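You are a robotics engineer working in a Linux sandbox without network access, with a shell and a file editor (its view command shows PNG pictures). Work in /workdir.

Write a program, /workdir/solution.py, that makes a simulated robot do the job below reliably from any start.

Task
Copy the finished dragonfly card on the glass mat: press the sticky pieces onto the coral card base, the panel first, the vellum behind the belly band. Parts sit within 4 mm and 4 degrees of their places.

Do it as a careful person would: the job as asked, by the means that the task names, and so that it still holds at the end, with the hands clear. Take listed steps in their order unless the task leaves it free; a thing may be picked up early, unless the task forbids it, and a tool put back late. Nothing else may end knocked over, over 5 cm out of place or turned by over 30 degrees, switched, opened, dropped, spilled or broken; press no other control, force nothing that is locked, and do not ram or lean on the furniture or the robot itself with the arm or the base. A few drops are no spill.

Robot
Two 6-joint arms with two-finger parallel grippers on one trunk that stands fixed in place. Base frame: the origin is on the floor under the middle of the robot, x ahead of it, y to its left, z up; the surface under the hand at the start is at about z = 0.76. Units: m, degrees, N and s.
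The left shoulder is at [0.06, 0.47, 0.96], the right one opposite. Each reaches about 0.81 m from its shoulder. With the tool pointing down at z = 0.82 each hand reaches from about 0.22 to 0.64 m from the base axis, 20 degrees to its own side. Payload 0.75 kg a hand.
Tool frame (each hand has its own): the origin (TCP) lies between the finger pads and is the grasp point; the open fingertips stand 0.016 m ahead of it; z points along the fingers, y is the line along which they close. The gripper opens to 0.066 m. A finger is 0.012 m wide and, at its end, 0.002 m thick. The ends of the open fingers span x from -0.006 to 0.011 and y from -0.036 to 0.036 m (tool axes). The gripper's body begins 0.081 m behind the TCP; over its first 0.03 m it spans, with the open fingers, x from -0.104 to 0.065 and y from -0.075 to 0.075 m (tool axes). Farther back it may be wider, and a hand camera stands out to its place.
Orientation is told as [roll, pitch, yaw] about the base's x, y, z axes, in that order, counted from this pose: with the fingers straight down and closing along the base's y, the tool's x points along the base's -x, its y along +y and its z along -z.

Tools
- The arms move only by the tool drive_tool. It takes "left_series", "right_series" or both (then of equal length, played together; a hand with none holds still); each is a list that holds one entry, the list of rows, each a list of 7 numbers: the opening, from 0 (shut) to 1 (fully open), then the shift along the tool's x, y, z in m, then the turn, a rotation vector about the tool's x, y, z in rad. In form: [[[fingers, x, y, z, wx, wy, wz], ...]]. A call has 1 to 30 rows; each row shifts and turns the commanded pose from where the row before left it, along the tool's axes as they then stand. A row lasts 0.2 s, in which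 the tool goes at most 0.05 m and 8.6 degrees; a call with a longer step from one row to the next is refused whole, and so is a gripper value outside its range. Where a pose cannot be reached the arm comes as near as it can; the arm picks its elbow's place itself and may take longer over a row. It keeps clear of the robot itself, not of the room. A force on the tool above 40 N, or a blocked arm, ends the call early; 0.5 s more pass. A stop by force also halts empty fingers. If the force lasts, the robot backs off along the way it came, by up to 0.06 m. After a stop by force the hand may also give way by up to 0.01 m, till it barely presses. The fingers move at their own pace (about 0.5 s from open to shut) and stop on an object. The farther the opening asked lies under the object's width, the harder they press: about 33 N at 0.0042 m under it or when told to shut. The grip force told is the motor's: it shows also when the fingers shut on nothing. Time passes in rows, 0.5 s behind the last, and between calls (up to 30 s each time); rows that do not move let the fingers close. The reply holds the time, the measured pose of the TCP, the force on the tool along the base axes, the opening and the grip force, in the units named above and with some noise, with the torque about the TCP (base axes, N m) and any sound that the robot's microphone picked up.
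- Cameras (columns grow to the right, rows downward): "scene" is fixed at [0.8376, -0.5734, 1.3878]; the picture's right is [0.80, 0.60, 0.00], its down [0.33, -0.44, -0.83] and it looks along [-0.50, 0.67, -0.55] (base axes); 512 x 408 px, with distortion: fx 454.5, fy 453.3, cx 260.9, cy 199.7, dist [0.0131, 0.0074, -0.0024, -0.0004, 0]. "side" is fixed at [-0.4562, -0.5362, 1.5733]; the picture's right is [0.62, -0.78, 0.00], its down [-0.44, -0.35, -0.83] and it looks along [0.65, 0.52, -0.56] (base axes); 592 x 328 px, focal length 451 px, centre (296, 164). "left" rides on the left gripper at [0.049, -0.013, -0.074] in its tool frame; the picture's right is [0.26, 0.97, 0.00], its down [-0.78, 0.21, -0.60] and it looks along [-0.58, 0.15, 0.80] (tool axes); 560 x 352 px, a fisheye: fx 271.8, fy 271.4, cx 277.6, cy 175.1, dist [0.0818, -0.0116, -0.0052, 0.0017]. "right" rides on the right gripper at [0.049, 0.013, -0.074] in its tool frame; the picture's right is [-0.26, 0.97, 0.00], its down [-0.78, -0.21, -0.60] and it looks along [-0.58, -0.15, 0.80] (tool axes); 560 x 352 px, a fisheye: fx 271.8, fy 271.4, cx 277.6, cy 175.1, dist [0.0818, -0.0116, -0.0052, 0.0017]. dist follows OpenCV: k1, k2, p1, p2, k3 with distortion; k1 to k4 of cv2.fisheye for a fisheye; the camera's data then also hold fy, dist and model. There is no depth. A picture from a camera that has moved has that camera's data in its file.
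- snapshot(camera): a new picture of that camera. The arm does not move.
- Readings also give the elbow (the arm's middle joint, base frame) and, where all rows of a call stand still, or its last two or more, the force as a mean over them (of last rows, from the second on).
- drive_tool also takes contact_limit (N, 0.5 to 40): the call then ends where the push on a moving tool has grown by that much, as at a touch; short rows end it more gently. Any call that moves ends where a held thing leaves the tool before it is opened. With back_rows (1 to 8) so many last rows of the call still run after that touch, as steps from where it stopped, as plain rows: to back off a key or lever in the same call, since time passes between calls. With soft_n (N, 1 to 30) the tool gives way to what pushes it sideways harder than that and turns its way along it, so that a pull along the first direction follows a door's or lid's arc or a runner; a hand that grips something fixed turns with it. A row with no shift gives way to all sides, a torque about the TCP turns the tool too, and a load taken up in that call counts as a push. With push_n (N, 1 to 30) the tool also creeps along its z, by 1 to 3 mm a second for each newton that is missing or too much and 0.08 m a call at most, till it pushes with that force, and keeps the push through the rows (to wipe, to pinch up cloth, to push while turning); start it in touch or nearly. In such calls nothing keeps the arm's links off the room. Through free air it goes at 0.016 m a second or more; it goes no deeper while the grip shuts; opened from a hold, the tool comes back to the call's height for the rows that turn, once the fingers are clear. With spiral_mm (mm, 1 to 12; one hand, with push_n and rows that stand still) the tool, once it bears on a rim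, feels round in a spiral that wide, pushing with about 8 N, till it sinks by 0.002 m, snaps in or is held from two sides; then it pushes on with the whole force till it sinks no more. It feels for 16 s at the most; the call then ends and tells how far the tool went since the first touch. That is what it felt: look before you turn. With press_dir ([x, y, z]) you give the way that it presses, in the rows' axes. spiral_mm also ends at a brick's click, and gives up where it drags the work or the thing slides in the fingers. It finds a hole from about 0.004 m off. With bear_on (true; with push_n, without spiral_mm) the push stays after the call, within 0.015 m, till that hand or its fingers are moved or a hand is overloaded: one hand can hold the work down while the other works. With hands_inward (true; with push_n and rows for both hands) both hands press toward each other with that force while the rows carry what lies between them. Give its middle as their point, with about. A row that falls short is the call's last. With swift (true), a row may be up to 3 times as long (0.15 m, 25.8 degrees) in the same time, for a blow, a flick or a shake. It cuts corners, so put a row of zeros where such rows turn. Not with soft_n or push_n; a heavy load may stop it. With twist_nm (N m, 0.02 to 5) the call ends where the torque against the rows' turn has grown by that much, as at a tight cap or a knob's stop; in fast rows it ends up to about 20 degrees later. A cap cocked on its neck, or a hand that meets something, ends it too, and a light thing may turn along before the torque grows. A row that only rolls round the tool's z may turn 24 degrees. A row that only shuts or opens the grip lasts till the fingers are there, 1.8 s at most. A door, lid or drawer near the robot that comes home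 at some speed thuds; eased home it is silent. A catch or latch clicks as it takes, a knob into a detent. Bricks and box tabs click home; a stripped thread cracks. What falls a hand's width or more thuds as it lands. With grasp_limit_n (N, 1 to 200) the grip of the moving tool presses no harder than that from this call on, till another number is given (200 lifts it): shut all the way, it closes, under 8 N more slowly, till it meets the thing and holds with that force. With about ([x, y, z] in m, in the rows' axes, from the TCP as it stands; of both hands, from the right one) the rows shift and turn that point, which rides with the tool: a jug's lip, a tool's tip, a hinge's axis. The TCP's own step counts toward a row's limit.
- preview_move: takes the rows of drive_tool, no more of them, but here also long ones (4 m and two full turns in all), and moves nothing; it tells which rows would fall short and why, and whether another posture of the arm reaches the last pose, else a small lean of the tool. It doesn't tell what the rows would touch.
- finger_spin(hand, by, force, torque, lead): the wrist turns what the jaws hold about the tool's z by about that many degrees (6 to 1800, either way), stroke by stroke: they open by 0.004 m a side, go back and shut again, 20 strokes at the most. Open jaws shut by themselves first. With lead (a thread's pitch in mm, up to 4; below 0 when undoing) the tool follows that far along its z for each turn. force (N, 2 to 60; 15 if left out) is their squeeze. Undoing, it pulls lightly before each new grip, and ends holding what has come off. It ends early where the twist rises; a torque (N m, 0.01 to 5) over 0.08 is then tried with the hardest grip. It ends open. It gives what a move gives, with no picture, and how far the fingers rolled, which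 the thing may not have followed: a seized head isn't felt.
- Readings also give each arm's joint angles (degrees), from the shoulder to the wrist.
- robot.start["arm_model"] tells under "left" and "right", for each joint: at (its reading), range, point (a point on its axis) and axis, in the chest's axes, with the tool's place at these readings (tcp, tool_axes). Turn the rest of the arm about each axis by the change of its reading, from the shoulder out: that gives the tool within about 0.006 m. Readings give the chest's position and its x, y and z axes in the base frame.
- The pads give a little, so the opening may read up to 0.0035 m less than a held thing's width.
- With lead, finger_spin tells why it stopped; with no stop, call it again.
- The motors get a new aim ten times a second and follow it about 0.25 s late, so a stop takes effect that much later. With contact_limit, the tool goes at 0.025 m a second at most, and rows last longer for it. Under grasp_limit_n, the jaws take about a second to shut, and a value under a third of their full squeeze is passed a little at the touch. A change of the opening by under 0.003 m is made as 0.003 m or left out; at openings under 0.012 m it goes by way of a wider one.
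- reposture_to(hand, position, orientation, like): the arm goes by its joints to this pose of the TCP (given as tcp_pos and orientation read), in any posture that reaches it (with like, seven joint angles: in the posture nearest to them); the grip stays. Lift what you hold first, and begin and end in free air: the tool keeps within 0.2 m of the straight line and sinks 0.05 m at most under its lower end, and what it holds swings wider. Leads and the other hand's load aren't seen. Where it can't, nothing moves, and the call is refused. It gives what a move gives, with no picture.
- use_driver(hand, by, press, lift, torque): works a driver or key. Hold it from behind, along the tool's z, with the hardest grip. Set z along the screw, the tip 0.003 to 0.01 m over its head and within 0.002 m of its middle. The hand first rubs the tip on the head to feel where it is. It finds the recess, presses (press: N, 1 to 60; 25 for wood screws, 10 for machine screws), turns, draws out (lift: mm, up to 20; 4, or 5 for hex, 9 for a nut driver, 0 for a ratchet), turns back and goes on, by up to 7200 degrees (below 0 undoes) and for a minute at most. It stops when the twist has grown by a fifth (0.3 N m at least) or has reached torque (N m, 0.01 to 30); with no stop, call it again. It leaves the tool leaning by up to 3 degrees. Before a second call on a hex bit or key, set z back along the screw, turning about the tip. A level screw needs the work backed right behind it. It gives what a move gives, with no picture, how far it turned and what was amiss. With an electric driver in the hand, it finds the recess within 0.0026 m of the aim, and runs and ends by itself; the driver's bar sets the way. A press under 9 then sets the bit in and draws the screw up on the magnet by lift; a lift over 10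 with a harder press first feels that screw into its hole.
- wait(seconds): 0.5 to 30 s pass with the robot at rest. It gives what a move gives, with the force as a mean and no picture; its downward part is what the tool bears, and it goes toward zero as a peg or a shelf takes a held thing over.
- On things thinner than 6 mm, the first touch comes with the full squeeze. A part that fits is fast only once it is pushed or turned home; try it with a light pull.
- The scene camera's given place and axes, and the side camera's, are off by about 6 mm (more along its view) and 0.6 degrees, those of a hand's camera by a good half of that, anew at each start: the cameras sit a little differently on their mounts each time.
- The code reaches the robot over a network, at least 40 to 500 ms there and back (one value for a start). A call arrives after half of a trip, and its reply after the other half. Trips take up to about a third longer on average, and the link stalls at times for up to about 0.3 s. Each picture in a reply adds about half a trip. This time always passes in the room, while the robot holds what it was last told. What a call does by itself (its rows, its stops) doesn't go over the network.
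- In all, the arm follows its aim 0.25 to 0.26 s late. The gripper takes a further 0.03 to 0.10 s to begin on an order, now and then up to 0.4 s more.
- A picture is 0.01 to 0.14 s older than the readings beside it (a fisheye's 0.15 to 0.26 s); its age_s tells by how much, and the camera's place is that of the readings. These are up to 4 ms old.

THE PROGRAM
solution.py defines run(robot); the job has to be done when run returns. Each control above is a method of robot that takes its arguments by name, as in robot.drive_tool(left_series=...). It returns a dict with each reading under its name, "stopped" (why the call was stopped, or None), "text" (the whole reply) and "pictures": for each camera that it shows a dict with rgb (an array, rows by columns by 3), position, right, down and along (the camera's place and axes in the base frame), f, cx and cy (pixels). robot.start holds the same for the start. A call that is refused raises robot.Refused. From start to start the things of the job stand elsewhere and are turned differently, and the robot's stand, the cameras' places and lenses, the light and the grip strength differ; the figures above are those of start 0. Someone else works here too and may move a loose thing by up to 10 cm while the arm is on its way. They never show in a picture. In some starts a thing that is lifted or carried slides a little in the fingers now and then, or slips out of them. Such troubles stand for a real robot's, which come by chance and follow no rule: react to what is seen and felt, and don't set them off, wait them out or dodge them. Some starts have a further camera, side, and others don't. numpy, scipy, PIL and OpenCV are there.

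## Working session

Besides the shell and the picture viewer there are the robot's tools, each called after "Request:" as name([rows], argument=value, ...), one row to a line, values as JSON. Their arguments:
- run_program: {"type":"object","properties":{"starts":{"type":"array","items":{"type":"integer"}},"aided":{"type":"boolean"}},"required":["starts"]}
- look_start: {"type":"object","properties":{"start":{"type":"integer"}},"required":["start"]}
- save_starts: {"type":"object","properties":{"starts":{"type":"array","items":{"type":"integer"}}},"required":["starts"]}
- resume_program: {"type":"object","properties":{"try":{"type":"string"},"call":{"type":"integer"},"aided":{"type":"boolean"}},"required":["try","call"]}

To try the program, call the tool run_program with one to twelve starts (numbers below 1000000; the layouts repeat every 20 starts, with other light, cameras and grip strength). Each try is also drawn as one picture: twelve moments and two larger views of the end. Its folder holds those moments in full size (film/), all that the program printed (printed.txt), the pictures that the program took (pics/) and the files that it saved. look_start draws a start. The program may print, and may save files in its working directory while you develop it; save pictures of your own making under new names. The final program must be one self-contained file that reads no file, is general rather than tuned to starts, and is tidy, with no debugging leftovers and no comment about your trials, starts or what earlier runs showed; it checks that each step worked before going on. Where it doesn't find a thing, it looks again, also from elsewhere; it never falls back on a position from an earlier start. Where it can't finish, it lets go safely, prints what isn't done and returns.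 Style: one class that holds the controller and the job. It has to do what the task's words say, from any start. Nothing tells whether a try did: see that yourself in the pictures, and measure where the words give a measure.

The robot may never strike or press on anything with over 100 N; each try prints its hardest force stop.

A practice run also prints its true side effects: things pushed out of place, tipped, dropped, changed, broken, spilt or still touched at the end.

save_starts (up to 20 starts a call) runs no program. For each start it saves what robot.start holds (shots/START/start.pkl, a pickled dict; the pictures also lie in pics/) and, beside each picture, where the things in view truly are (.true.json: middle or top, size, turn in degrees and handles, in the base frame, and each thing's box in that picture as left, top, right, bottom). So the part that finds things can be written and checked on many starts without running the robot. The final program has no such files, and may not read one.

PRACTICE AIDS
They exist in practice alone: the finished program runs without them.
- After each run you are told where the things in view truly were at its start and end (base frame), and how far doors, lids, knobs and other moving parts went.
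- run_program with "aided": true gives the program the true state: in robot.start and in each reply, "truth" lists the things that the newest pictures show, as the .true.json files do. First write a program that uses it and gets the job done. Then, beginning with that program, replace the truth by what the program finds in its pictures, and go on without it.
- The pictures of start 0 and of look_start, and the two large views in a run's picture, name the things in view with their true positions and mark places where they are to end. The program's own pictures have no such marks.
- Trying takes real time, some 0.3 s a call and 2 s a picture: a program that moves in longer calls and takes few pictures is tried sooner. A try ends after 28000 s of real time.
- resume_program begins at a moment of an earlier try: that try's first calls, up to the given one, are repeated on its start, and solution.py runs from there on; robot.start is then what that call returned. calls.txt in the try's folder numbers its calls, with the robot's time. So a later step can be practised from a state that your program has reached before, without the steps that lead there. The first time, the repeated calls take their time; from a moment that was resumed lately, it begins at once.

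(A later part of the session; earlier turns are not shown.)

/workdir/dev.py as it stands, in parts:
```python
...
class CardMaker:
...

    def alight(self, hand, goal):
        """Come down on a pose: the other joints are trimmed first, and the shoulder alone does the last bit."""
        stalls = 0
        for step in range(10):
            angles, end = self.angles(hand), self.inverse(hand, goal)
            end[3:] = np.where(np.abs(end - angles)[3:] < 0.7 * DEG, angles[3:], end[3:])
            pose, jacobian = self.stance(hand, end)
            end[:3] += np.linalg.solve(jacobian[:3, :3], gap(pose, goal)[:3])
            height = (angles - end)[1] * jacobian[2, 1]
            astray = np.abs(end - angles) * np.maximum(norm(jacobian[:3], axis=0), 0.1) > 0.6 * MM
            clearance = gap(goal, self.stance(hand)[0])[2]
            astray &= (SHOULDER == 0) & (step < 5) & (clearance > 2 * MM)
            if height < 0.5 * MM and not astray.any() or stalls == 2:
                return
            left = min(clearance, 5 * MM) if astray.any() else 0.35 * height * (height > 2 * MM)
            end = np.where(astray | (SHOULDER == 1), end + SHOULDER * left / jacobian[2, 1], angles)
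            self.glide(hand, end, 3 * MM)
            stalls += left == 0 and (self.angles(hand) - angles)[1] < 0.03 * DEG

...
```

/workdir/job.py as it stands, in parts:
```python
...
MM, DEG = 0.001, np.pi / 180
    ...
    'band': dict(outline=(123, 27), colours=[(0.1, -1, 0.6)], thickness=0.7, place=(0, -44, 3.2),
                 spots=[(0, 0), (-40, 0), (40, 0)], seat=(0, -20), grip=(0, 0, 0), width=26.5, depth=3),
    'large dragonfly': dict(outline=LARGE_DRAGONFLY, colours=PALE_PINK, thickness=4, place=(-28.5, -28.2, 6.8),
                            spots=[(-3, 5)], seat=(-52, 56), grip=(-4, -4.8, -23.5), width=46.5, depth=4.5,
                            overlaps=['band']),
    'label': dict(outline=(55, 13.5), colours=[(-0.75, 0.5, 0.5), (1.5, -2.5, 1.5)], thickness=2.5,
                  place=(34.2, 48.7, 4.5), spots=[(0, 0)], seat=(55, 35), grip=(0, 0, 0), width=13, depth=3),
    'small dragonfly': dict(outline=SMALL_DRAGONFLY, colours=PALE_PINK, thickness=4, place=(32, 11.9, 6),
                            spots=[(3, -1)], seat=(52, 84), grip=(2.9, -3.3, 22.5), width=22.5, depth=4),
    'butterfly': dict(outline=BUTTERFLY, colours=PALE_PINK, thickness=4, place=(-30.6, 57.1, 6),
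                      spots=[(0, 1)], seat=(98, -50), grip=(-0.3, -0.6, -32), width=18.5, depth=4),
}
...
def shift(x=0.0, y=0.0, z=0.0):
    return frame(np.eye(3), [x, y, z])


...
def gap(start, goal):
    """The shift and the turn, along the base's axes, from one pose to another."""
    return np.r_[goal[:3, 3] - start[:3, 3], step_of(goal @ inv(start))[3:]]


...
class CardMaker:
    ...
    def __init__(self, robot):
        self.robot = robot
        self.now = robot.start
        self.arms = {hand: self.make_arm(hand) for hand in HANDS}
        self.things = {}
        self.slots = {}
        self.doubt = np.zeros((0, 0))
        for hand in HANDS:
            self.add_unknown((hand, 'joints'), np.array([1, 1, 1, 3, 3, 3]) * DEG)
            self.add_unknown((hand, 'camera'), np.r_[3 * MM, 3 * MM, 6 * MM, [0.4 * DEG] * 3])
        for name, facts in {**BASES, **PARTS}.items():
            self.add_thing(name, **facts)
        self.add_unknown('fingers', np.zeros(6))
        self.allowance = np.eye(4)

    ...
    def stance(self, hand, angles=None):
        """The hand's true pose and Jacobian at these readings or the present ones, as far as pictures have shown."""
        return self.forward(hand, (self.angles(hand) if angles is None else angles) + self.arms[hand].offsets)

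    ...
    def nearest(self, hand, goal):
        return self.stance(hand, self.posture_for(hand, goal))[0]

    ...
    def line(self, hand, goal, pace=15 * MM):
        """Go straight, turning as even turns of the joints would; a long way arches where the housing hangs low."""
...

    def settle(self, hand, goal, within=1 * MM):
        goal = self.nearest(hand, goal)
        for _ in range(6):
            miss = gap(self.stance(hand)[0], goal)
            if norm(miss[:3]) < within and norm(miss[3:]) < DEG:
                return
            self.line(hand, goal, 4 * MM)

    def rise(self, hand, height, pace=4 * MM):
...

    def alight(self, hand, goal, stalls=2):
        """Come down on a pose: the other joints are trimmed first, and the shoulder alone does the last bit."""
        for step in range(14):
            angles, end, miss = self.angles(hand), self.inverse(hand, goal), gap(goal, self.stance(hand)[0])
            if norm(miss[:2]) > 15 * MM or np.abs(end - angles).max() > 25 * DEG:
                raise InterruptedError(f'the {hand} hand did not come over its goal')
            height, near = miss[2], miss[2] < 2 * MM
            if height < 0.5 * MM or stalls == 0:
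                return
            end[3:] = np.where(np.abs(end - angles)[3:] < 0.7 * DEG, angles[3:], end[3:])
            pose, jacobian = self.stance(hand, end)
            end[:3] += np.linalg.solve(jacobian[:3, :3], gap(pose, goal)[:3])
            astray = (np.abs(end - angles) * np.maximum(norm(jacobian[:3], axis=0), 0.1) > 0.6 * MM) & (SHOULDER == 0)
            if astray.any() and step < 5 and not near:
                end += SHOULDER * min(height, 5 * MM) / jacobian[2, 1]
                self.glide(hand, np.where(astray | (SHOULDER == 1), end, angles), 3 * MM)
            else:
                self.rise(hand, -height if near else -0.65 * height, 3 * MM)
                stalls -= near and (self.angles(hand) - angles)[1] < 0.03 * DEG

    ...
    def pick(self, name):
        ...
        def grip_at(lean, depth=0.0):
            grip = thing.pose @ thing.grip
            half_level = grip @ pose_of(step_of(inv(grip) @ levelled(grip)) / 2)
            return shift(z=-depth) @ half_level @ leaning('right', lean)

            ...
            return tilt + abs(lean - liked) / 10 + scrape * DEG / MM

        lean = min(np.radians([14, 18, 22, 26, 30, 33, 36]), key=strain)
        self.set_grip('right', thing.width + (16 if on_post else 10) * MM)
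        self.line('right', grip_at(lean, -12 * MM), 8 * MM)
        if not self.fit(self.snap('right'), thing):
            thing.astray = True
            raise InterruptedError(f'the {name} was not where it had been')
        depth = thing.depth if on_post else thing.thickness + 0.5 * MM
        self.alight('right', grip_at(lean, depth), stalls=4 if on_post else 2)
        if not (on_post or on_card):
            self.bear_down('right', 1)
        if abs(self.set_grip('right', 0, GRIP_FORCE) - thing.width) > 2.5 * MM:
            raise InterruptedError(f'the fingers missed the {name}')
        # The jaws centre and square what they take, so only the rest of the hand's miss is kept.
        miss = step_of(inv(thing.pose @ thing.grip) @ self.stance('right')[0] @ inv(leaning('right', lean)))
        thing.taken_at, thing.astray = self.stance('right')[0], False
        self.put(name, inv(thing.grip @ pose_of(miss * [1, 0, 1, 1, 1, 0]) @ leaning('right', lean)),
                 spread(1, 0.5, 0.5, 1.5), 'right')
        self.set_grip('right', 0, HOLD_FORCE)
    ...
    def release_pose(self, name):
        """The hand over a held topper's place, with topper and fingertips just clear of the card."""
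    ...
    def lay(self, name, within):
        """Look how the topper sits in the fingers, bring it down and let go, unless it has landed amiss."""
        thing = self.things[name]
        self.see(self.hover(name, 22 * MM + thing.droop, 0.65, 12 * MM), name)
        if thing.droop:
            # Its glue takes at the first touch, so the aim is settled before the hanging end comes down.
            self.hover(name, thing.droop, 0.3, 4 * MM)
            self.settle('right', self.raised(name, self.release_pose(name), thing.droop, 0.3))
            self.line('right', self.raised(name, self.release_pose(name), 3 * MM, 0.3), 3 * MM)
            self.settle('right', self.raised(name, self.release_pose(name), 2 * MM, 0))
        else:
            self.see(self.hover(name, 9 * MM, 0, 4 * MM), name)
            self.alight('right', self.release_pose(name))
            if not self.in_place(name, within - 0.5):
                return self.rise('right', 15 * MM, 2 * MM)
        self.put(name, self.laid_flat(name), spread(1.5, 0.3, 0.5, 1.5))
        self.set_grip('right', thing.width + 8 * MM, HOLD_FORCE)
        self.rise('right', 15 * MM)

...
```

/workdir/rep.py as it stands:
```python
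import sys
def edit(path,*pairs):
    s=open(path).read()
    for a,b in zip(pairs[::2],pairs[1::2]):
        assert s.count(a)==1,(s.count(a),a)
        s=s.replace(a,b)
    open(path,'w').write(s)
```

```bash
cd /workdir; python t88.py 055 056 057 058 2>&1 | cut -c1-220 | tail -50
```

```text
055_start22 114 pick vellum t=225 | 125   alight 8 [1.2 3.7 1.1 -0.4 -0.7 0.8] w 26.9 [-0.7 -0.1 -0.1  0.  -0.1 -0.2] 
055_start31 106 pick vellum t=203 | 111   alight 2 [2.4 1.3 1.5 0.4 -0.4 -0.3] w 26.700000000000003 [-0.5 -0.2  0.  -0.  -0.   0.1] 
056_start33 167 pick small dragonfly t=331 | 174   alight 4 [-0.5 0.6 1.3 0.2 0.3 0.4] w 22.4 [-0.5  0.2 -5.   2.9 -1.6  1.3] 
056_start37 213 pick butterfly t=448 | 222   alight 6 [0.9 -0.7 -0.0 -0.4 -0.4 0.3] w 3.6 [nan nan nan nan nan nan] MISSED
056_start39 253 pick butterfly t=521 | 258   alight 2 [0.6 10.0 0.5 2.5 -2.1 2.8] w 18.5 [ 0.3  0.   1.6 -3.   2.4 -2.2] 
056_start39 351 pick large dragonfly t=785 | 364   alight 10 [12.6 20.3 19.8 7.1 -0.7 -3.2] w 0.0 [ 0.5  0.6  3.3 -1.1 -0.2 -0.3] MISSED
057_start18 386 pick small dragonfly t=789 | 394   alight 5 [-3.3 -0.4 -2.2 -0.2 -0.2 0.6] w 22.700000000000003 [ 0.2 -0.1 -0.1 -0.  -0.   0.2] 
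057_start18 432 pick butterfly t=878 | 444   alight 9 [4.0 -2.8 1.0 0.1 -0.6 -0.9] w 18.599999999999998 [ 0.  -0.3  0.8  0.1 -0.  -0.1] 
057_start23 381 pick small dragonfly t=788 | 388   alight 4 [0.7 0.8 2.0 0.2 0.1 0.5] w 22.3 [-0.1 -0.2  0.1 -0.  -0.  -0.4] 
057_start3 203 pick band t=405 | 212   alight 6 [3.2 1.4 2.0 0.5 -0.6 -0.2] w 26.5 [ 0.5 -0.2 -0.2  0.1  0.1  0.3] 
057_start3 276 pick large dragonfly t=539 | 287   alight 8 [-0.1 -0.5 1.3 0.2 0.5 0.5] w 46.4 [ 0.1  0.1 -0.1  0.  -0.1 -0.3] 
057_start3 363 pick small dragonfly t=701 | 374   alight 8 [0.1 -0.1 2.3 0.1 -0.1 1.1] w 3.9 [nan nan nan nan nan nan] MISSED
057_start49 428 pick small dragonfly t=932 | 441   alight 10 [1.1 -0.3 3.2 0.3 -0.2 1.0] w 14.7 [ 0.8  0.6 -2.6  1.4 12.3 -0.4] MISSED
058_start57 290 pick large dragonfly t=564 | 300   alight 7 [-1.2 -3.2 0.4 -0.0 0.5 -0.1] w 46.5 [ 0.1  0.1  0.2  0.1 -0.   0.6] 
058_start57 474 pick butterfly t=896 | 487   alight 10 [1.0 3.2 -0.1 0.4 -0.1 -0.7] w 18.599999999999998 [-0.5 -0.1  0.4  0.1  0.   0.1] 
vellum 35 
  mean [ 6.69  0.45 -0.05  0.03 -0.12 -0.17  0.02 26.77 -0.07 -0.09 -0.31] 
  std  [1.56 1.07 1.11 0.6  0.23 0.3  0.39 0.11 0.37 0.13 0.26]
band 47 
  mean [ 5.98  0.15 -0.24 -0.22 -0.07  0.02 -0.06 26.4  -0.15  0.32  1.41] 
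  std  [1.54 1.03 0.96 0.85 0.28 0.35 0.34 0.14 1.13 0.99 3.39]
large dragonfly 40 
  mean [ 6.8   0.02  0.27 -0.04  0.14  0.02 -0.03 45.24 -0.01  0.09 -0.7 ] 
  std  [1.38 2.16 3.32 3.28 1.15 0.33 0.62 7.24 0.79 0.34 2.16]
label 40 
  mean [ 5.83  0.06 -0.24 -0.21  0.02 -0.01  0.   12.97 -0.35  0.01 -0.47] 
  std  [1.69 0.84 0.79 0.82 0.24 0.34 0.33 0.11 1.02 0.41 4.47]
small dragonfly 37 
  mean [ 5.62 -0.02  0.05 -0.11 -0.08 -0.12  0.61 21.71 -0.05 -0.03 -0.39] 
  std  [1.88 0.93 0.56 1.09 0.24 0.25 0.34 3.22 0.47 0.39 2.75]
butterfly 31 
  mean [ 7.23  0.56  0.46  0.04  0.07 -0.24  0.1  18.1  -0.2   0.08  0.91] 
  std  [1.66 1.41 2.1  0.59 0.48 0.45 0.68 2.65 0.84 0.62 2.35]
```

```bash
cd /workdir; awk '$1>=205 && $1<=240' runs/056_start37/notes.txt | cut -c1-200; echo; cat runs/059_start108/printed.txt | head -30 | cut -c1-250; echo; cat runs/059_start106/printed.txt | head -12 | cut -c1-250
```

```text
205   grip r 0.0 -> 0.0126 10.1
206 lay label t=433
209   grip r 21.0 -> 0.0207 0.0
210 attach butterfly t=442
210 find_topper butterfly t=442
212   grip r 66.0 -> 0.0657 0.1
213   fit r butterfly ok 1.00 [322.3 -270.2 786.1 -0.0 -0.0 -82.4] d [2.5 -1.1 0.4 -0.0 0.0 0.3] T[0.323, -0.268, 0.784] -83.0 t0
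213  in_place butterfly False [399.3 -122.9 2.1 -0.0 -0.0 7.0]
213 pick butterfly t=448
214   grip r 34.5 -> 0.0348 0.1
216   fit r butterfly ok 0.99 [321.7 -269.8 786.2 -0.0 0.0 -82.3] d [-0.5 -0.5 0.1 0.0 0.0 0.1] T[0.323, -0.268, 0.784] -83.0 t0
222   alight 6 [0.9 -0.7 -0.0 -0.4 -0.4 0.3]
223 TRUTH MOVED topper board [0.361, -0.164, 0.771] -83.0 [0.368, -0.163, 0.771] -81.0
223 PRINT 223 TRUTH MOVED topper board [0.361, -0.164, 0.771] -83.0 [0.368, -0.163, 0.771] -81.0
223   grip r 0.0 -> 0.0036 7.4
223 PRINT Working on the butterfly: the fingers missed the butterfly.
223 RECOVER
224   grip r 11.6 -> 0.0117 0.0
225 find_topper butterfly t=477
227   grip r 66.0 -> 0.066 0.0
228   fit r butterfly FAIL 0.04 [324.1 -266.2 785.8 0.0 -0.0 -83.7] d [-1.2 0.9 -0.0 -0.0 0.0 -1.0] T[0.324, -0.28, 0.775] -133.0 t38
228   fit r butterfly FAIL 0.19 [324.1 -269.4 787.1 0.1 -0.1 -115.3] d [0.2 -0.0 1.3 0.1 -0.1 1.7] T[0.324, -0.28, 0.775] -133.0 t38
228   fit r butterfly FAIL 0.20 [330.5 -294.6 785.6 -0.1 -0.1 -99.6] d [0.2 0.1 -0.2 -0.1 -0.1 0.3] T[0.324, -0.28, 0.775] -133.0 t38
228   fit r butterfly FAIL 0.14 [334.5 -263.1 786.2 -0.0 -0.1 -123.0] d [0.8 0.1 0.5 -0.0 -0.1 -0.3] T[0.324, -0.28, 0.775] -133.0 t38
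228 survey right board t=481
230   fit r board ok 0.99 [367.8 -162.6 766.0 0.0 -0.0 -81.1] d [-6.3 0.8 -0.0 0.0 -0.0 0.2] T[0.368, -0.163, 0.771] -81.0 t0
232   fit r butterfly FAIL 0.08 [333.8 -266.7 785.8 0.0 -0.0 -80.9] d [-0.4 0.3 -0.0 0.0 -0.0 0.2] T[0.324, -0.28, 0.775] -133.0 t38
232   fit r butterfly FAIL 0.19 [333.4 -293.4 785.5 0.1 -0.1 -98.9] d [0.3 -0.6 -0.2 0.1 -0.1 -0.7] T[0.324, -0.28, 0.775] -133.0 t38
232   fit r butterfly FAIL 0.18 [327.5 -267.5 787.4 0.1 -0.3 -116.2] d [-0.3 0.4 1.7 0.1 -0.3 -0.8] T[0.324, -0.28, 0.775] -133.0 t38
232   fit r butterfly FAIL 0.10 [325.1 -294.6 785.4 0.3 0.1 -96.5] d [0.9 -0.9 -0.4 0.3 0.1 1.7] T[0.324, -0.28, 0.775] -133.0 t38
234   fit r butterfly FAIL 0.31 [306.1 -226.0 785.8 7.9 1.3 -143.8] d [0.1 0.2 1.8 7.9 1.2 -2.5] T[0.324, -0.28, 0.775] -133.0 t38
234   fit r butterfly FAIL 0.30 [301.8 -222.5 771.0 7.4 2.6 -145.2] d [0.1 0.3 1.0 7.3 2.8 2.4] T[0.324, -0.28, 0.775] -133.0 t38
234   fit r butterfly FAIL 0.50 [333.3 -274.7 792.1 2.9 -0.3 68.7] d [0.2 -1.5 8.1 2.9 -0.3 -2.0] T[0.324, -0.28, 0.775] -133.0 t38
234   fit r butterfly FAIL 0.49 [320.7 -277.7 767.4 21.5 -1.4 -45.5] d [-0.4 -0.8 -2.6 21.5 -1.5 -0.2] T[0.324, -0.28, 0.775] -133.0 t38
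234   fit r butterfly FAIL 0.30 [413.2 -200.6 779.9 0.6 -0.7 129.7] d [0.1 0.1 -4.1 0.6 -0.7 -5.3] T[0.324, -0.28, 0.775] -133.0 t38
234   fit r butterfly FAIL 0.30 [292.0 -223.5 769.2 -9.4 4.2 -137.2] d [-0.6 -0.1 -0.8 -9.3 4.3 -1.8] T[0.324, -0.28, 0.775] -133.0 t38
234   fit r butterfly ok 0.83 [321.8 -280.9 776.1 -0.4 31.3 -134.4] d [1.9 -1.2 -7.9 -0.5 31.3 0.7] T[0.324, -0.28, 0.775] -133.0 t38
236   fit r butterfly ok 0.85 [323.9 -281.3 780.6 1.1 34.2 -133.2] d [-3.4 1.8 3.3 0.8 2.9 1.0] T[0.324, -0.28, 0.775] -133.0 t38
236  in_place butterfly False [410.5 -121.1 -3.4 14.1 32.1 -42.7]
236 pick butterfly t=499
237   grip r 28.5 -> 0.0291 0.1
239   fit r butterfly ok 0.89 [321.9 -282.4 779.0 0.8 33.6 -133.0] d [2.7 -0.7 -0.1 -0.4 -0.6 0.1] T[0.324, -0.28, 0.775] -133.0 t38

Working on the butterfly: the fingers missed the butterfly.
Working on the butterfly: the butterfly was not where it had been.
Working on the butterfly: the butterfly was not where it had been.
Working on the butterfly: the butterfly was not where it had been.
Working on the butterfly: the butterfly was not where it had been.
Working on the butterfly: the butterfly was not where it had been.
Working on the butterfly: the butterfly was not where it had been.
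Working on the butterfly: the fingers missed the butterfly.
Working on the butterfly: the butterfly was not where it had been.
Working on the butterfly: the butterfly was not where it had been.
Working on the butterfly: the butterfly was not where it had been.
Working on the butterfly: the butterfly was not where it had been.
Working on the butterfly: the butterfly was not where it had been.
Working on the butterfly: the butterfly was not where it had been.
Stopped: the butterfly could not be brought to its place. Not done: butterfly.

Working on the large dragonfly: the fingers missed the large dragonfly.
Working on the large dragonfly: the fingers missed the large dragonfly.
Working on the large dragonfly: the fingers missed the large dragonfly.
Working on the label: stopped in row 20 (right hand): the held thing left the tool; the commanded pose is now the measured one.
The card is finished.
```

```bash
cd /workdir; cat t83.py | head -30; grep -n "grasp_limit_n" runs/059_start108/calls.txt | cut -c1-170 | sed -n 28,50p; ls runs/059_start108/pics | grep png | tr '\n' ' ' | cut -c1-1800
```

```text
exec(open('job.py').read()); exec(open('spy.py').read())
L,m=load(sys.argv[1]); a,b=int(sys.argv[2]),int(sys.argv[3]); h='right'
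for i,(n,kw,r,st) in enumerate(L):
    if i<a or i>b or 'right_tcp_pos' not in r or not st: continue
    restore(m,L,i); T,J=m.stance(h); q=m.angles(h); aim=q.copy()
    for _ in range(30):
        P,Jq=m.forward(h,aim); aim=aim+np.clip(np.linalg.solve(Jq,gap(P,m.arms[h].aim)),-.05,.05)
    print(i,len(kw.get(h+'_series',[[]])[0]),fmt(T[:3,3]*1e3),'q',fmt(np.degrees(q),2),'aim',fmt(np.degrees(aim)[:3],2),'aim-q',fmt(np.degrees(aim-q),2),'model',fmt(mmdeg(gap(m.forward(h,q)[0],m.reading(h)))[:3]))
print(np.degrees(m.arms[h].limits))
000_left.png 000_right.png 000_scene.png 000_side.png 005_right.png 007_right.png 010_right.png 012_left.png 015_left.png 017_left.png 020_left.png 024_left.png 028_left.png 042_right.png 046_right.png 051_right.png 060_right.png 067_right.png 071_right.png 075_right.png 089_right.png 113_right.png 153_right.png 156_right.png 158_right.png 161_right.png 179_right.png 181_right.png 201_right.png 267_right.png 269_right.png 272_right.png 284_right.png 286_right.png 299_right.png 334_right.png 336_right.png 339_right.png 352_right.png 354_right.png 368_right.png 384_right.png 386_right.png 389_right.png 399_right.png 401_right.png 415_right.png 431_right.png 433_right.png 436_right.png 449_right.png 451_right.png 467_right.png 483_right.png 485_right.png 489_right.png 502_right.png 504_right.png 506_right.png 508_right.png 510_right.png 515_right.png 520_right.png 522_right.png 524_right.png 526_right.png 528_right.png 532_right.png 537_right.png 540_right.png 542_right.png 544_right.png 546_right.png 550_right.png 555_right.png 557_right.png 559_right.png 561_right.png 563_right.png 568_right.png 573_right.png 575_right.png 577_right.png 579_right.png 581_right.png 585_right.png 590_right.png 592_right.png 594_right.png 597_right.png 599_right.png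 603_right.png 608_right.png 610_right.png 612_right.png 614_right.png 616_right.png 618_right.png 620_right.png 622_right.png 624_right.png 628_right.png 650_right.png 652_right.png 654_right.png 656_right.png 659_right.png 663_right.png 668_right.png 670_right.png 672_right.png 674_right.png 676_right.png 679_right.png 684_right.png 686_right.png 688_right.png 690_right.png 693_right.png 697_right.png 702_right.png 704_right.png 706_right.png 708_right.png 710_right.png 714_right.png 719_right.png 721_right.png 724_right.png 72
```

```bash
cd /workdir; sed -n 484,505p runs/059_start108/calls.txt | cut -c1-260; python - <<'E'
import cv2,numpy as np
ims=[cv2.imread(f'runs/059_start108/pics/{i}_right.png') for i in (485,489,502,504)]
cv2.imwrite('v/a.png',np.vstack([np.hstack(ims[:2]),np.hstack(ims[2:])]))
E
```

```text
484 975.3 s drive_tool
485 975.4 s snapshot
486 979.1 s drive_tool
487 979.2 s snapshot
488 982.8 s drive_tool
489 982.9 s snapshot
490 986.4 s drive_tool
491 986.5 s snapshot
492 987.8 s drive_tool
493 994.6 s drive_tool
494 995.9 s drive_tool
495 996.1 s snapshot
496 997.2 s drive_tool
497 1001.1 s drive_tool
498 1005.2 s drive_tool
499 1006.3 s drive_tool
500 1006.5 s snapshot
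501 1010.1 s drive_tool
502 1010.3 s snapshot
503 1013.9 s drive_tool
504 1014.0 s snapshot
505 1017.5 s drive_tool
```

View /workdir/v/a.png

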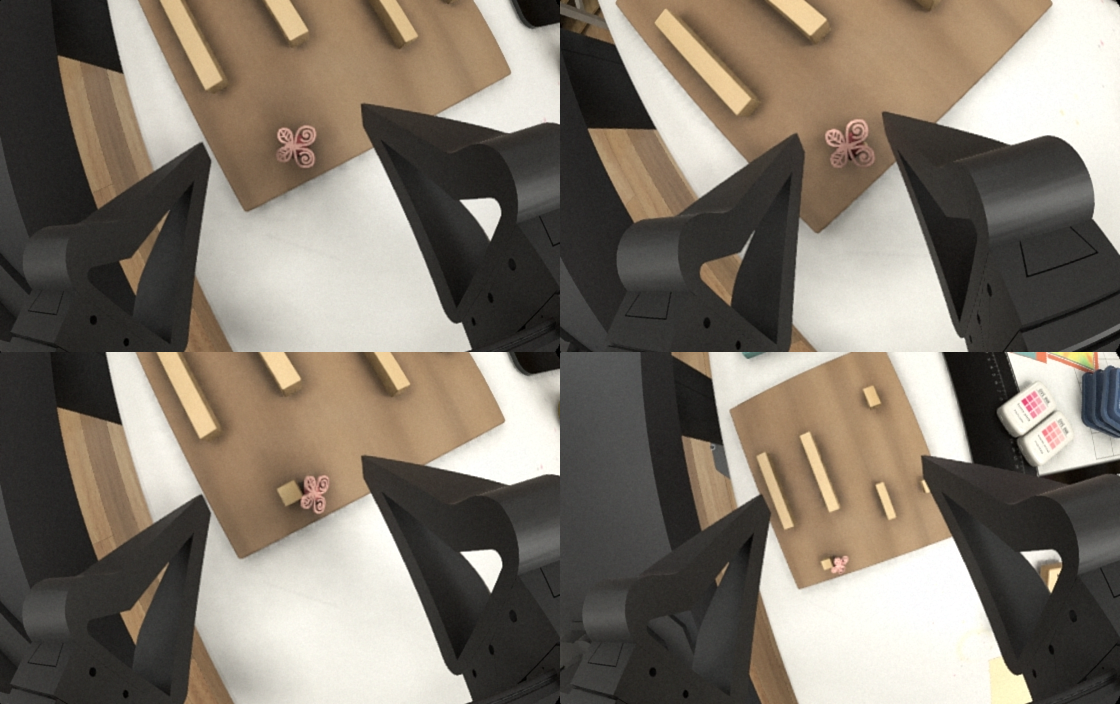

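```bash
cd /workdir; python - <<'E'
from rep import edit
edit('job.py',
"""    def settle(self, hand, goal, within=1 * MM):
        goal = self.nearest(hand, goal)
        for _ in range(6):
            miss = gap(self.stance(hand)[0], goal)
            if norm(miss[:3]) < within and norm(miss[3:]) < DEG:
                return
            self.line(hand, goal, 4 * MM)
""",
"""    def settle(self, hand, goal, within=1):
        \"\"\"Trim the hand's pose in free air to so many millimetres and degrees; gives the shift that remains.\"\"\"
        goal = self.nearest(hand, goal)
        for _ in range(6):
            miss = gap(self.stance(hand)[0], goal)
            if norm(miss[:3]) < within * MM and norm(miss[3:]) < within * DEG:
                break
            self.line(hand, goal, 4 * MM)
        return norm(gap(self.stance(hand)[0], goal)[:3])
""",
"""        depth = thing.depth if on_post else thing.thickness + 0.5 * MM
        self.alight('right', grip_at(lean, depth), stalls=4 if on_post else 2)
        if not (on_post or on_card):
""",
"""        goal = grip_at(lean, thing.depth if on_post else thing.thickness + 0.5 * MM)
        self.alight('right', goal)
        # A topper that one finger pushes aside, or that is caught by its top edge, falls off its post.
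        if on_post and self.settle('right', goal, 1.7) > 2.5 * MM:
            raise InterruptedError(f'the fingers did not come to rest round the {name}')
        if not (on_post or on_card):
""",
"def alight(self, hand, goal, stalls=2):","def alight(self, hand, goal):",
"""the last bit.\"\"\"
""","""the last bit.\"\"\"
        stalls = 2
""",
"self.release_pose(name), 3 * MM, 0.3), 3 * MM)","self.release_pose(name), 5.5 * MM, 0.3), 3 * MM)",
"self.release_pose(name), 2 * MM, 0))","self.release_pose(name), 3.5 * MM, 0))",
"self.allowance = np.eye(4)","self.allowance = shift(y=-0.9 * MM)",
"width=26.5, depth=3)","width=26.5, depth=3.5)",
"width=46.5, depth=4.5,","width=46.5, depth=5.5,",
"width=13, depth=3)","width=13, depth=4)",
"width=22.5, depth=4)","width=22.5, depth=5)",
"width=18.5, depth=4)","width=18.5, depth=5.5)",
)
E
diff job.py job_v11.py; cat t94.py; cat t87.py | head -30
```

```text
69c69
<                  spots=[(0, 0), (-40, 0), (40, 0)], seat=(0, -20), grip=(0, 0, 0), width=26.5, depth=3.5),
---
>                  spots=[(0, 0), (-40, 0), (40, 0)], seat=(0, -20), grip=(0, 0, 0), width=26.5, depth=3),
71c71
<                             spots=[(-3, 5)], seat=(-52, 56), grip=(-4, -4.8, -23.5), width=46.5, depth=5.5,
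---
>                             spots=[(-3, 5)], seat=(-52, 56), grip=(-4, -4.8, -23.5), width=46.5, depth=4.5,
74c74
<                   place=(34.2, 48.7, 4.5), spots=[(0, 0)], seat=(55, 35), grip=(0, 0, 0), width=13, depth=4),
---
>                   place=(34.2, 48.7, 4.5), spots=[(0, 0)], seat=(55, 35), grip=(0, 0, 0), width=13, depth=3),
76c76
<                             spots=[(3, -1)], seat=(52, 84), grip=(2.9, -3.3, 22.5), width=22.5, depth=5),
---
>                             spots=[(3, -1)], seat=(52, 84), grip=(2.9, -3.3, 22.5), width=22.5, depth=4),
78c78
<                       spots=[(0, 1)], seat=(98, -50), grip=(-0.3, -0.6, -32), width=18.5, depth=5.5),
---
>                       spots=[(0, 1)], seat=(98, -50), grip=(-0.3, -0.6, -32), width=18.5, depth=4),
172c172
<         self.allowance = shift(y=-0.9 * MM)
---
>         self.allowance = np.eye(4)
343,344c343
<     def settle(self, hand, goal, within=1):
<         """Trim the hand's pose in free air to so many millimetres and degrees; gives the shift that remains."""
---
>     def settle(self, hand, goal, within=1 * MM):
348,349c347,348
<             if norm(miss[:3]) < within * MM and norm(miss[3:]) < within * DEG:
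<                 break
---
>             if norm(miss[:3]) < within and norm(miss[3:]) < DEG:
>                 return
351d349
<         return norm(gap(self.stance(hand)[0], goal)[:3])
356c354
<     def alight(self, hand, goal):
---
>     def alight(self, hand, goal, stalls=2):
358d355
<         stalls = 2
970,974c967,968
<         goal = grip_at(lean, thing.depth if on_post else thing.thickness + 0.5 * MM)
<         self.alight('right', goal)
<         # A topper that one finger pushes aside, or that is caught by its top edge, falls off its post.
<         if on_post and self.settle('right', goal, 1.7) > 2.5 * MM:
<             raise InterruptedError(f'the fingers did not come to rest round the {name}')
---
>         depth = thing.depth if on_post else thing.thickness + 0.5 * MM
>         self.alight('right', grip_at(lean, depth), stalls=4 if on_post else 2)
1018,1019c1012,1013
<             self.line('right', self.raised(name, self.release_pose(name), 5.5 * MM, 0.3), 3 * MM)
<             self.settle('right', self.raised(name, self.release_pose(name), 3.5 * MM, 0))
---
>             self.line('right', self.raised(name, self.release_pose(name), 3 * MM, 0.3), 3 * MM)
>             self.settle('right', self.raised(name, self.release_pose(name), 2 * MM, 0))
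import glob,re,sys,numpy as np,collections
R=collections.defaultdict(list)
for d in sorted(sum((glob.glob(f'runs/{a}*') for a in sys.argv[1:]),[])):
    try: N=open(d+'/notes.txt').read().split('\n')
    except: continue
    last={}
    for l in N:
        m=re.search(r'in_place (.*) (True|False) \[(.*)\]',l)
        if m and m.group(2)=='True': last[m.group(1)]=np.array(m.group(3).split(),float)[[0,1,5]]
    for n,v in last.items(): R[n].append(v)
np.set_printoptions(precision=2,suppress=True)
for n,r in R.items(): r=np.array(r); print(n,len(r),r.mean(0),r.std(0),np.sort(np.hypot(r[:,0],r[:,1]))[-3:])
import glob,re,sys,numpy as np
rows=[]
for d in sorted(sum((glob.glob(f'runs/{a}*') for a in sys.argv[1:]),[])):
    try: N=open(d+'/notes.txt').read().split('\n')
    except: continue
    ip=[(i,l) for i,l in enumerate(N) if 'in_place panel' in l]
    pk=[i for i,l in enumerate(N) if 'press panel' in l]
    if not pk: continue
    before=[x for x in ip if x[0]<pk[0]]
    if len(before)<2: continue
    def val(l): return np.array(re.search(r'\[(.*)\]',l).group(1).split(),float)
    def tr(i,n):
        for l in N[i::-1]:
            if f'fit r {n}' in l: return np.array(re.search(r'T\[(.*?)\]',l).group(1).split(','),float)*1e3
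    a,b=before[-2],before[-1]; c=ip[-1]
    t=[tr(x[0],'panel')-tr(x[0],'card') for x in (a,b,c)]
    print(d[5:],len(before)-1,'on finger',val(a[1])[[0,1,5]],'flat',val(b[1])[[0,1,5]],'end',val(c[1])[[0,1,5]],'true x',[int(round(-k[1])) for k in t],'card y',[int(round(tr(x[0],'card')[1])) for x in (a,b,c)])
    rows.append([val(a[1])[0],val(b[1])[0],val(c[1])[0],-t[0][1],-t[1][1],-t[2][1]])
r=np.array(rows); print(r.mean(0).round(2),r.std(0).round(2),(r[:,1]-r[:,0]).mean(),(r[:,1]-r[:,0]).std(),(r[:,5]-r[:,2]).mean(),(r[:,5]-r[:,2]).std())
```

```bash
cd /workdir; sed -i 's/self.allowance = shift(y=-0.9 \* MM)/self.allowance = shift(x=-0.9 * MM)/' job.py; python t87.py 055 056 057 058 | cut -c1-200 | tail -32; python t94.py 055 056 057 058
```

```text
055_start26 1 on finger [-0.2 -1.5 -0.4] flat [-0.2 -1.  -0.8] end [-0.2 -1.  -0.7] true x [0, 0, 0] card y [100, 100, 100]
055_start27 1 on finger [ 0.6 -1.4 -0. ] flat [ 0.3 -1.2 -0. ] end [ 0.3 -1.2 -0. ] true x [1, 0, 0] card y [50, 50, 49]
055_start28 1 on finger [ 1.  -1.   0.5] flat [1.4 0.6 0.1] end [1.4 0.7 0.2] true x [1, 1, 2] card y [-50, -50, -50]
055_start29 1 on finger [1.  1.  0.9] flat [0.3 1.5 0.6] end [0.3 1.4 0.7] true x [1, 1, 0] card y [100, 100, 99]
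055_start30 1 on finger [-0.6 -1.1  0.1] flat [-0.9 -1.3  0.2] end [-0.9 -1.3  0.2] true x [-1, -1, -1] card y [-100, -100, -100]
055_start31 1 on finger [ 0.8 -1.1  0.8] flat [ 0.6 -0.   0.3] end [0.6 0.  0.2] true x [1, 1, 1] card y [50, 50, 50]
055_start32 1 on finger [ 0.  -1.1  0.3] flat [ 0.5 -0.7 -0.1] end [ 0.6 -0.8 -0.1] true x [0, 1, 0] card y [0, 0, -1]
057_start18 1 on finger [ 0.5 -1.4  0.1] flat [ 1.3 -0.4 -0.5] end [ 1.3 -0.5 -0.4] true x [1, 2, 2] card y [0, 0, 0]
057_start23 1 on finger [ 1.7 -0.2  1. ] flat [1.7 0.4 0.9] end [1.7 0.4 0.8] true x [2, 2, 2] card y [0, 0, 0]
057_start25 1 on finger [ 1.2 -1.4 -0.3] flat [ 1.8 -0.6 -0.7] end [ 1.8 -0.7 -0.7] true x [1, 2, 1] card y [100, 100, 99]
057_start29 1 on finger [ 0.1 -0.4 -0.1] flat [-0.6  0.2 -0.5] end [-0.6  0.1 -0.5] true x [0, 0, 0] card y [100, 100, 100]
057_start3 1 on finger [ 0.9 -0.2  0.7] flat [0.6 1.3 0.4] end [0.7 1.3 0.5] true x [1, 1, 1] card y [0, 0, 0]
057_start47 1 on finger [0.3 0.3 1.6] flat [-0.   1.7  1.4] end [-0.   1.7  1.4] true x [0, 0, 0] card y [50, 50, 49]
057_start48 1 on finger [ 0.4 -1.7 -0.6] flat [ 1.6 -0.9 -1.2] end [ 1.6 -1.  -1.2] true x [1, 2, 2] card y [-50, -50, -50]
057_start49 3 on finger [ 0.4  0.1 -1.2] flat [ 0.7  1.  -1.5] end [ 0.8  0.9 -1.4] true x [1, 1, 1] card y [100, 100, 100]
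057_start50 1 on finger [-0.1  0.2 -0.6] flat [ 1.   0.1 -0.4] end [ 1.   0.2 -0.4] true x [1, 1, 1] card y [-100, -100, -101]
057_start51 1 on finger [ 0.4 -1.9 -0.1] flat [ 0.9 -1.3 -0.4] end [ 0.9 -1.4 -0.5] true x [1, 1, 1] card y [50, 50, 49]
057_start52 1 on finger [-0.2 -1.5 -0.5] flat [ 0.9 -1.5 -0.7] end [ 1.  -1.6 -0.5] true x [0, 1, 1] card y [0, 0, -1]
057_start53 1 on finger [-0.1 -1.7  0.1] flat [ 1.4 -1.1 -0.7] end [ 1.4 -1.1 -0.7] true x [0, 2, 2] card y [0, 0, 0]
058_start3 1 on finger [ 0.7 -0.6  0.4] flat [ 0.2 -1.1  0.3] end [ 0.3 -1.   0.3] true x [1, 0, 1] card y [0, 0, 0]
058_start49 2 on finger [-0.  -0.4  0.4] flat [ 0.4  0.9 -0.3] end [ 0.4  0.9 -0.2] true x [0, 1, 1] card y [100, 100, 100]
058_start50 1 on finger [ 0.2 -0.7 -0.1] flat [ 1.4 -0.7 -0.2] end [ 1.4 -0.7 -0.2] true x [1, 2, 1] card y [-100, -100, -101]
058_start54 2 on finger [ 0.6 -0.1  0.7] flat [0.7 0.9 0.4] end [0.7 0.9 0.3] true x [1, 1, 0] card y [0, 0, -1]
058_start55 2 on finger [ 1.2  0.1 -1.1] flat [ 2.   0.7 -1.5] end [ 2.   0.7 -1.5] true x [2, 2, 2] card y [100, 100, 99]
058_start56 2 on finger [ 0.5 -0.3 -0. ] flat [ 1.1  0.6 -0.7] end [ 1.1  0.7 -0.7] true x [1, 1, 1] card y [0, 0, -1]
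058_start57 1 on finger [0.7 0.7 1.7] flat [1.4 1.6 1.2] end [1.3 1.6 1.2] true x [1, 2, 1] card y [100, 100, 99]
058_start58 1 on finger [-0.6 -1.3 -0.3] flat [ 0.4 -1.  -0.4] end [ 0.4 -1.  -0.5] true x [0, 1, 0] card y [0, 0, -1]
058_start59 1 on finger [ 0.1 -1.1  0.2] flat [ 0.8 -0.  -0.5] end [ 0.9 -0.  -0.5] true x [1, 1, 1] card y [100, 100, 100]
058_start61 1 on finger [1.1 0.5 0.3] flat [1.2 0.9 0.4] end [1.1 0.8 0.4] true x [1, 1, 1] card y [100, 100, 99]
058_start62 3 on finger [ 0.6  0.1 -0.3] flat [ 0.6  1.  -0.8] end [ 0.6  1.  -0.8] true x [1, 1, 0] card y [0, 0, -1]
058_start63 1 on finger [-0.3 -0.8  0. ] flat [ 0.8  0.2 -0.7] end [ 0.9  0.1 -0.7] true x [0, 1, 1] card y [0, 0, 0]
[0.46 0.85 0.87 0.74 1.06 0.94] [0.55 0.66 0.66 0.65 0.71 0.79] 0.38571428571428573 0.5712856964241058 0.07714285714285714 0.423647909260046
panel 35 [ 0.87  0.12 -0.11] [0.66 1.05 0.7 ] [2.12 2.39 2.91]
vellum 35 [-0.13 -0.49  0.06] [0.99 0.8  0.23] [2.28 2.42 2.42]
band 32 [-0.47  0.18  0.06] [0.99 0.76 0.43] [2.15 2.21 2.26]
large dragonfly 29 [-0.06 -0.22  0.2 ] [0.89 0.68 0.36] [1.65 1.84 2.05]
label 27 [ 0.06 -0.11 -0.17] [0.94 1.02 0.36] [2.43 2.65 2.67]
small dragonfly 23 [-0.05  0.19  0.2 ] [0.8  0.76 0.49] [1.7  1.92 2.12]
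butterfly 19 [-0.31  0.2   0.51] [0.87 0.8  0.43] [1.66 1.73 1.93]
```

```bash
cd /workdir; ls *.py | tr '\n' ' '; echo; grep -il "bond\|shove\|tug\|pull" *.py | tr '\n' ' '
```

```text
core.py crop.py dev.py dev5.py dev_head.py drop.py drop2.py dump.py dump2.py e1.py e10.py e11.py e12.py e13.py e14.py e15.py e16.py e17.py e18.py e19.py e2.py e20.py e21.py e22.py e23.py e24.py e25.py e26.py e27.py e28.py e29.py e3.py e30.py e31.py e32.py e33.py e34.py e35.py e4.py e5.py e6.py e7.py e8.py e9.py fit.py job.py job_v1.py job_v10.py job_v11.py job_v2.py job_v3.py job_v4.py job_v5.py job_v6.py job_v7.py job_v8.py job_v9.py kin.py lay.py lib.py m0.py notes_of.py rep.py rt.py sheet.py solution.py spy.py summ.py t1.py t10.py t11.py t12.py t13.py t14.py t15.py t16.py t17.py t18.py t19.py t2.py t20.py t21.py t22.py t23.py t24.py t3.py t30.py t31.py t4.py t40.py t41.py t42.py t43.py t44.py t45.py t46.py t47.py t48.py t49.py t5.py t50.py t51.py t52.py t53.py t6.py t60.py t61.py t62.py t63.py t64.py t65.py t66.py t67.py t7.py t70.py t71.py t72.py t73.py t74.py t75.py t76.py t77.py t78.py t79.py t8.py t80.py t81.py t82.py t83.py t84.py t85.py t86.py t87.py t88.py t89.py t9.py t90.py t91.py t92.py t93.py t94.py 
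dev.py dev5.py job.py job_v1.py job_v10.py job_v11.py job_v2.py job_v3.py job_v4.py job_v5.py job_v6.py job_v7.py job_v8.py job_v9.py solution.py 
```

```bash
cd /workdir; for f in e2[0-9].py e3[0-9].py; do echo "== $f $(wc -l < $f) $(date -r $f +%H:%M)"; grep -n "bear\|press\|push_n" $f | head -4 | cut -c1-200; done; tail -25 runs/059_start100/printed.txt | cut -c1-200
```

```text
== e20.py 24 01:01
== e21.py 17 01:03
7:        for x in (0,.045,-.045): press(m,flat(m.where(n))@shift(x=x),10,30,hold=8)
12:            for x in ((0,.04,-.04) if n=='band' else (0,.015,-.015)): press(m,flat(m.where(n))@shift(x=x),10,tip,hold=8)
== e22.py 14 01:27
8:            press(m,flat(m.where(n))@shift(*np.array(PAD[n])*MM),F,tip,min(yaw,0),hold=8)
== e23.py 14 02:28
== e24.py 18 02:52
== e25.py 23 02:59
== e26.py 29 03:35
== e27.py 20 03:39
== e28.py 9 04:06
== e29.py 15 04:11
== e30.py 10 04:36
== e31.py 9 04:43
== e32.py 11 04:45
== e33.py 14 04:52
== e34.py 18 04:54
== e35.py 15 04:57
The card is finished.
```

```bash
cd /workdir; cat e21.py e22.py e23.py | cut -c1-220; ls runs/059_start100 | head; cat runs/059_start100/*.txt | grep -v "drive_tool\|snapshot\|wait" | head -40 | cut -c1-300
```

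```text
def run(robot):
    spy,m=resume(robot,'026',117); h='right'
    try:
        v=m.snap(h); print(m.fit(v,m.things['card'],4),m.last,m.fit(v,m.things['panel'],4),m.last)
        n='vellum'; goal=lambda:m.where('card')@shift(*np.array(PLACE[n])*MM); m.put(n,goal(),FLAT*[.3,.3,3,1,1,1])
        m.line(h,tipat(goal()@shift(z=.04))); v=m.snap(h); print(m.fit(v,m.things[n],6),m.last); keep(m,v,['card',n],'vel')
        for x in (0,.045,-.045): press(m,flat(m.where(n))@shift(x=x),10,30,hold=8)
        m.snap(h); print(tr(spy,n))
        for n,tip in (('band',30),('label',33)):
            fetch(m,n,.002,4,tip); w=GR[n][2]*MM
            lay(m,n,goal,w+.013,.001)
            for x in ((0,.04,-.04) if n=='band' else (0,.015,-.015)): press(m,flat(m.where(n))@shift(x=x),10,tip,hold=8)
            m.snap(h); print(' PRESSED',tr(spy,n),tr(spy,'card'))
            P=m.where(n); grasp(m,n,w+.018,.002,4,tip=tip,look=False); print(tr(spy,'card'))
            if tr(spy,n)[0][2]<.79: print('STUCK'); m.put(n,P,FLAT*.1)
            else: print('LOOSE'); lay(m,n,goal,w+.013,.001)
    finally: spy.dump()
def run(robot):
    spy,m=resume(robot,'027',191); h='right'
    try:
        for n,tip,yaw,F in (('large dragonfly',32,-16,10),('label',33,0,10),('small dragonfly',30,22.5,5),('butterfly',36,-23,10)):
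            goal=lambda:m.where('card')@shift(*np.array(PLACE[n])*MM)
            fetch(m,n,.0025,4,tip,yaw); w=GR[n][2]*MM
            lay(m,n,goal,w+.013,.001)
            press(m,flat(m.where(n))@shift(*np.array(PAD[n])*MM),F,tip,min(yaw,0),hold=8)
            m.snap(h); print(' PRESSED',tr(spy,n),tr(spy,'card'))
        n='band'; grasp(m,n,.045,.002,10,off=(20,0),look=False); print(tr(spy,'card'))
        m.line(h,shift(z=.13)@m.tool(h),8*MM); T=m.tool(h); B=m.where(n)
        for a in (25,50,70):
            m.line(h,B@turn(x=-a*DEG)@inv(B)@T,8*MM); m.snap(h); spy.snapshot(camera='scene'); print(a,[tr(spy,k) for k in ('card','label','large dragonfly','small dragonfly','butterfly')])
    finally: spy.dump()
def run(robot):
    spy,m=resume(robot,'028',340); h='right'
    try:
        m.line(h,shift(z=.03)@m.tool(h))
        n='vellum'; m.put(n,m.where('card')@shift(0,-.044,.0025),FLAT*.1)
        m.set_grip(h,.06); G=lambda dz:tipat(flat(m.where(n))@shift(0,-.004,dz))
        m.line(h,G(.03)); m.line(h,G(.012)); v=m.snap(h); print(m.fit(v,m.things['card'],4),m.last); m.settle(h,G(.008)); m.line(h,G(-.003),2*MM,free=False)
        print(m.set_grip(h,0,10)); m.snap(h); T=m.tool(h)
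        for z in (3,6,9,13,20):
            m.line(h,shift(z=z*MM)@T,1*MM); m.snap(h); print(z,tr(spy,'card'),tr(spy,'panel'))
        m.line(h,shift(z=.2)@m.tool(h),8*MM); T=m.tool(h); B=shift(*T[:3,3])@turn(z=-90*DEG)
        for a in (0,25,45,60,75,90):
            m.line(h,B@turn(y=a*DEG)@inv(B)@T,8*MM); m.snap(h); spy.snapshot(camera='scene'); print(a,[tr(spy,k) and tr(spy,k)[:3] for k in ('label','band','small dragonfly','butterfly')])
    finally: spy.dump()
calls.txt
film
film.png
pics
printed.txt
solution.py
1 1.7 s reposture_to
2 3.7 s reposture_to
The card is finished.
```

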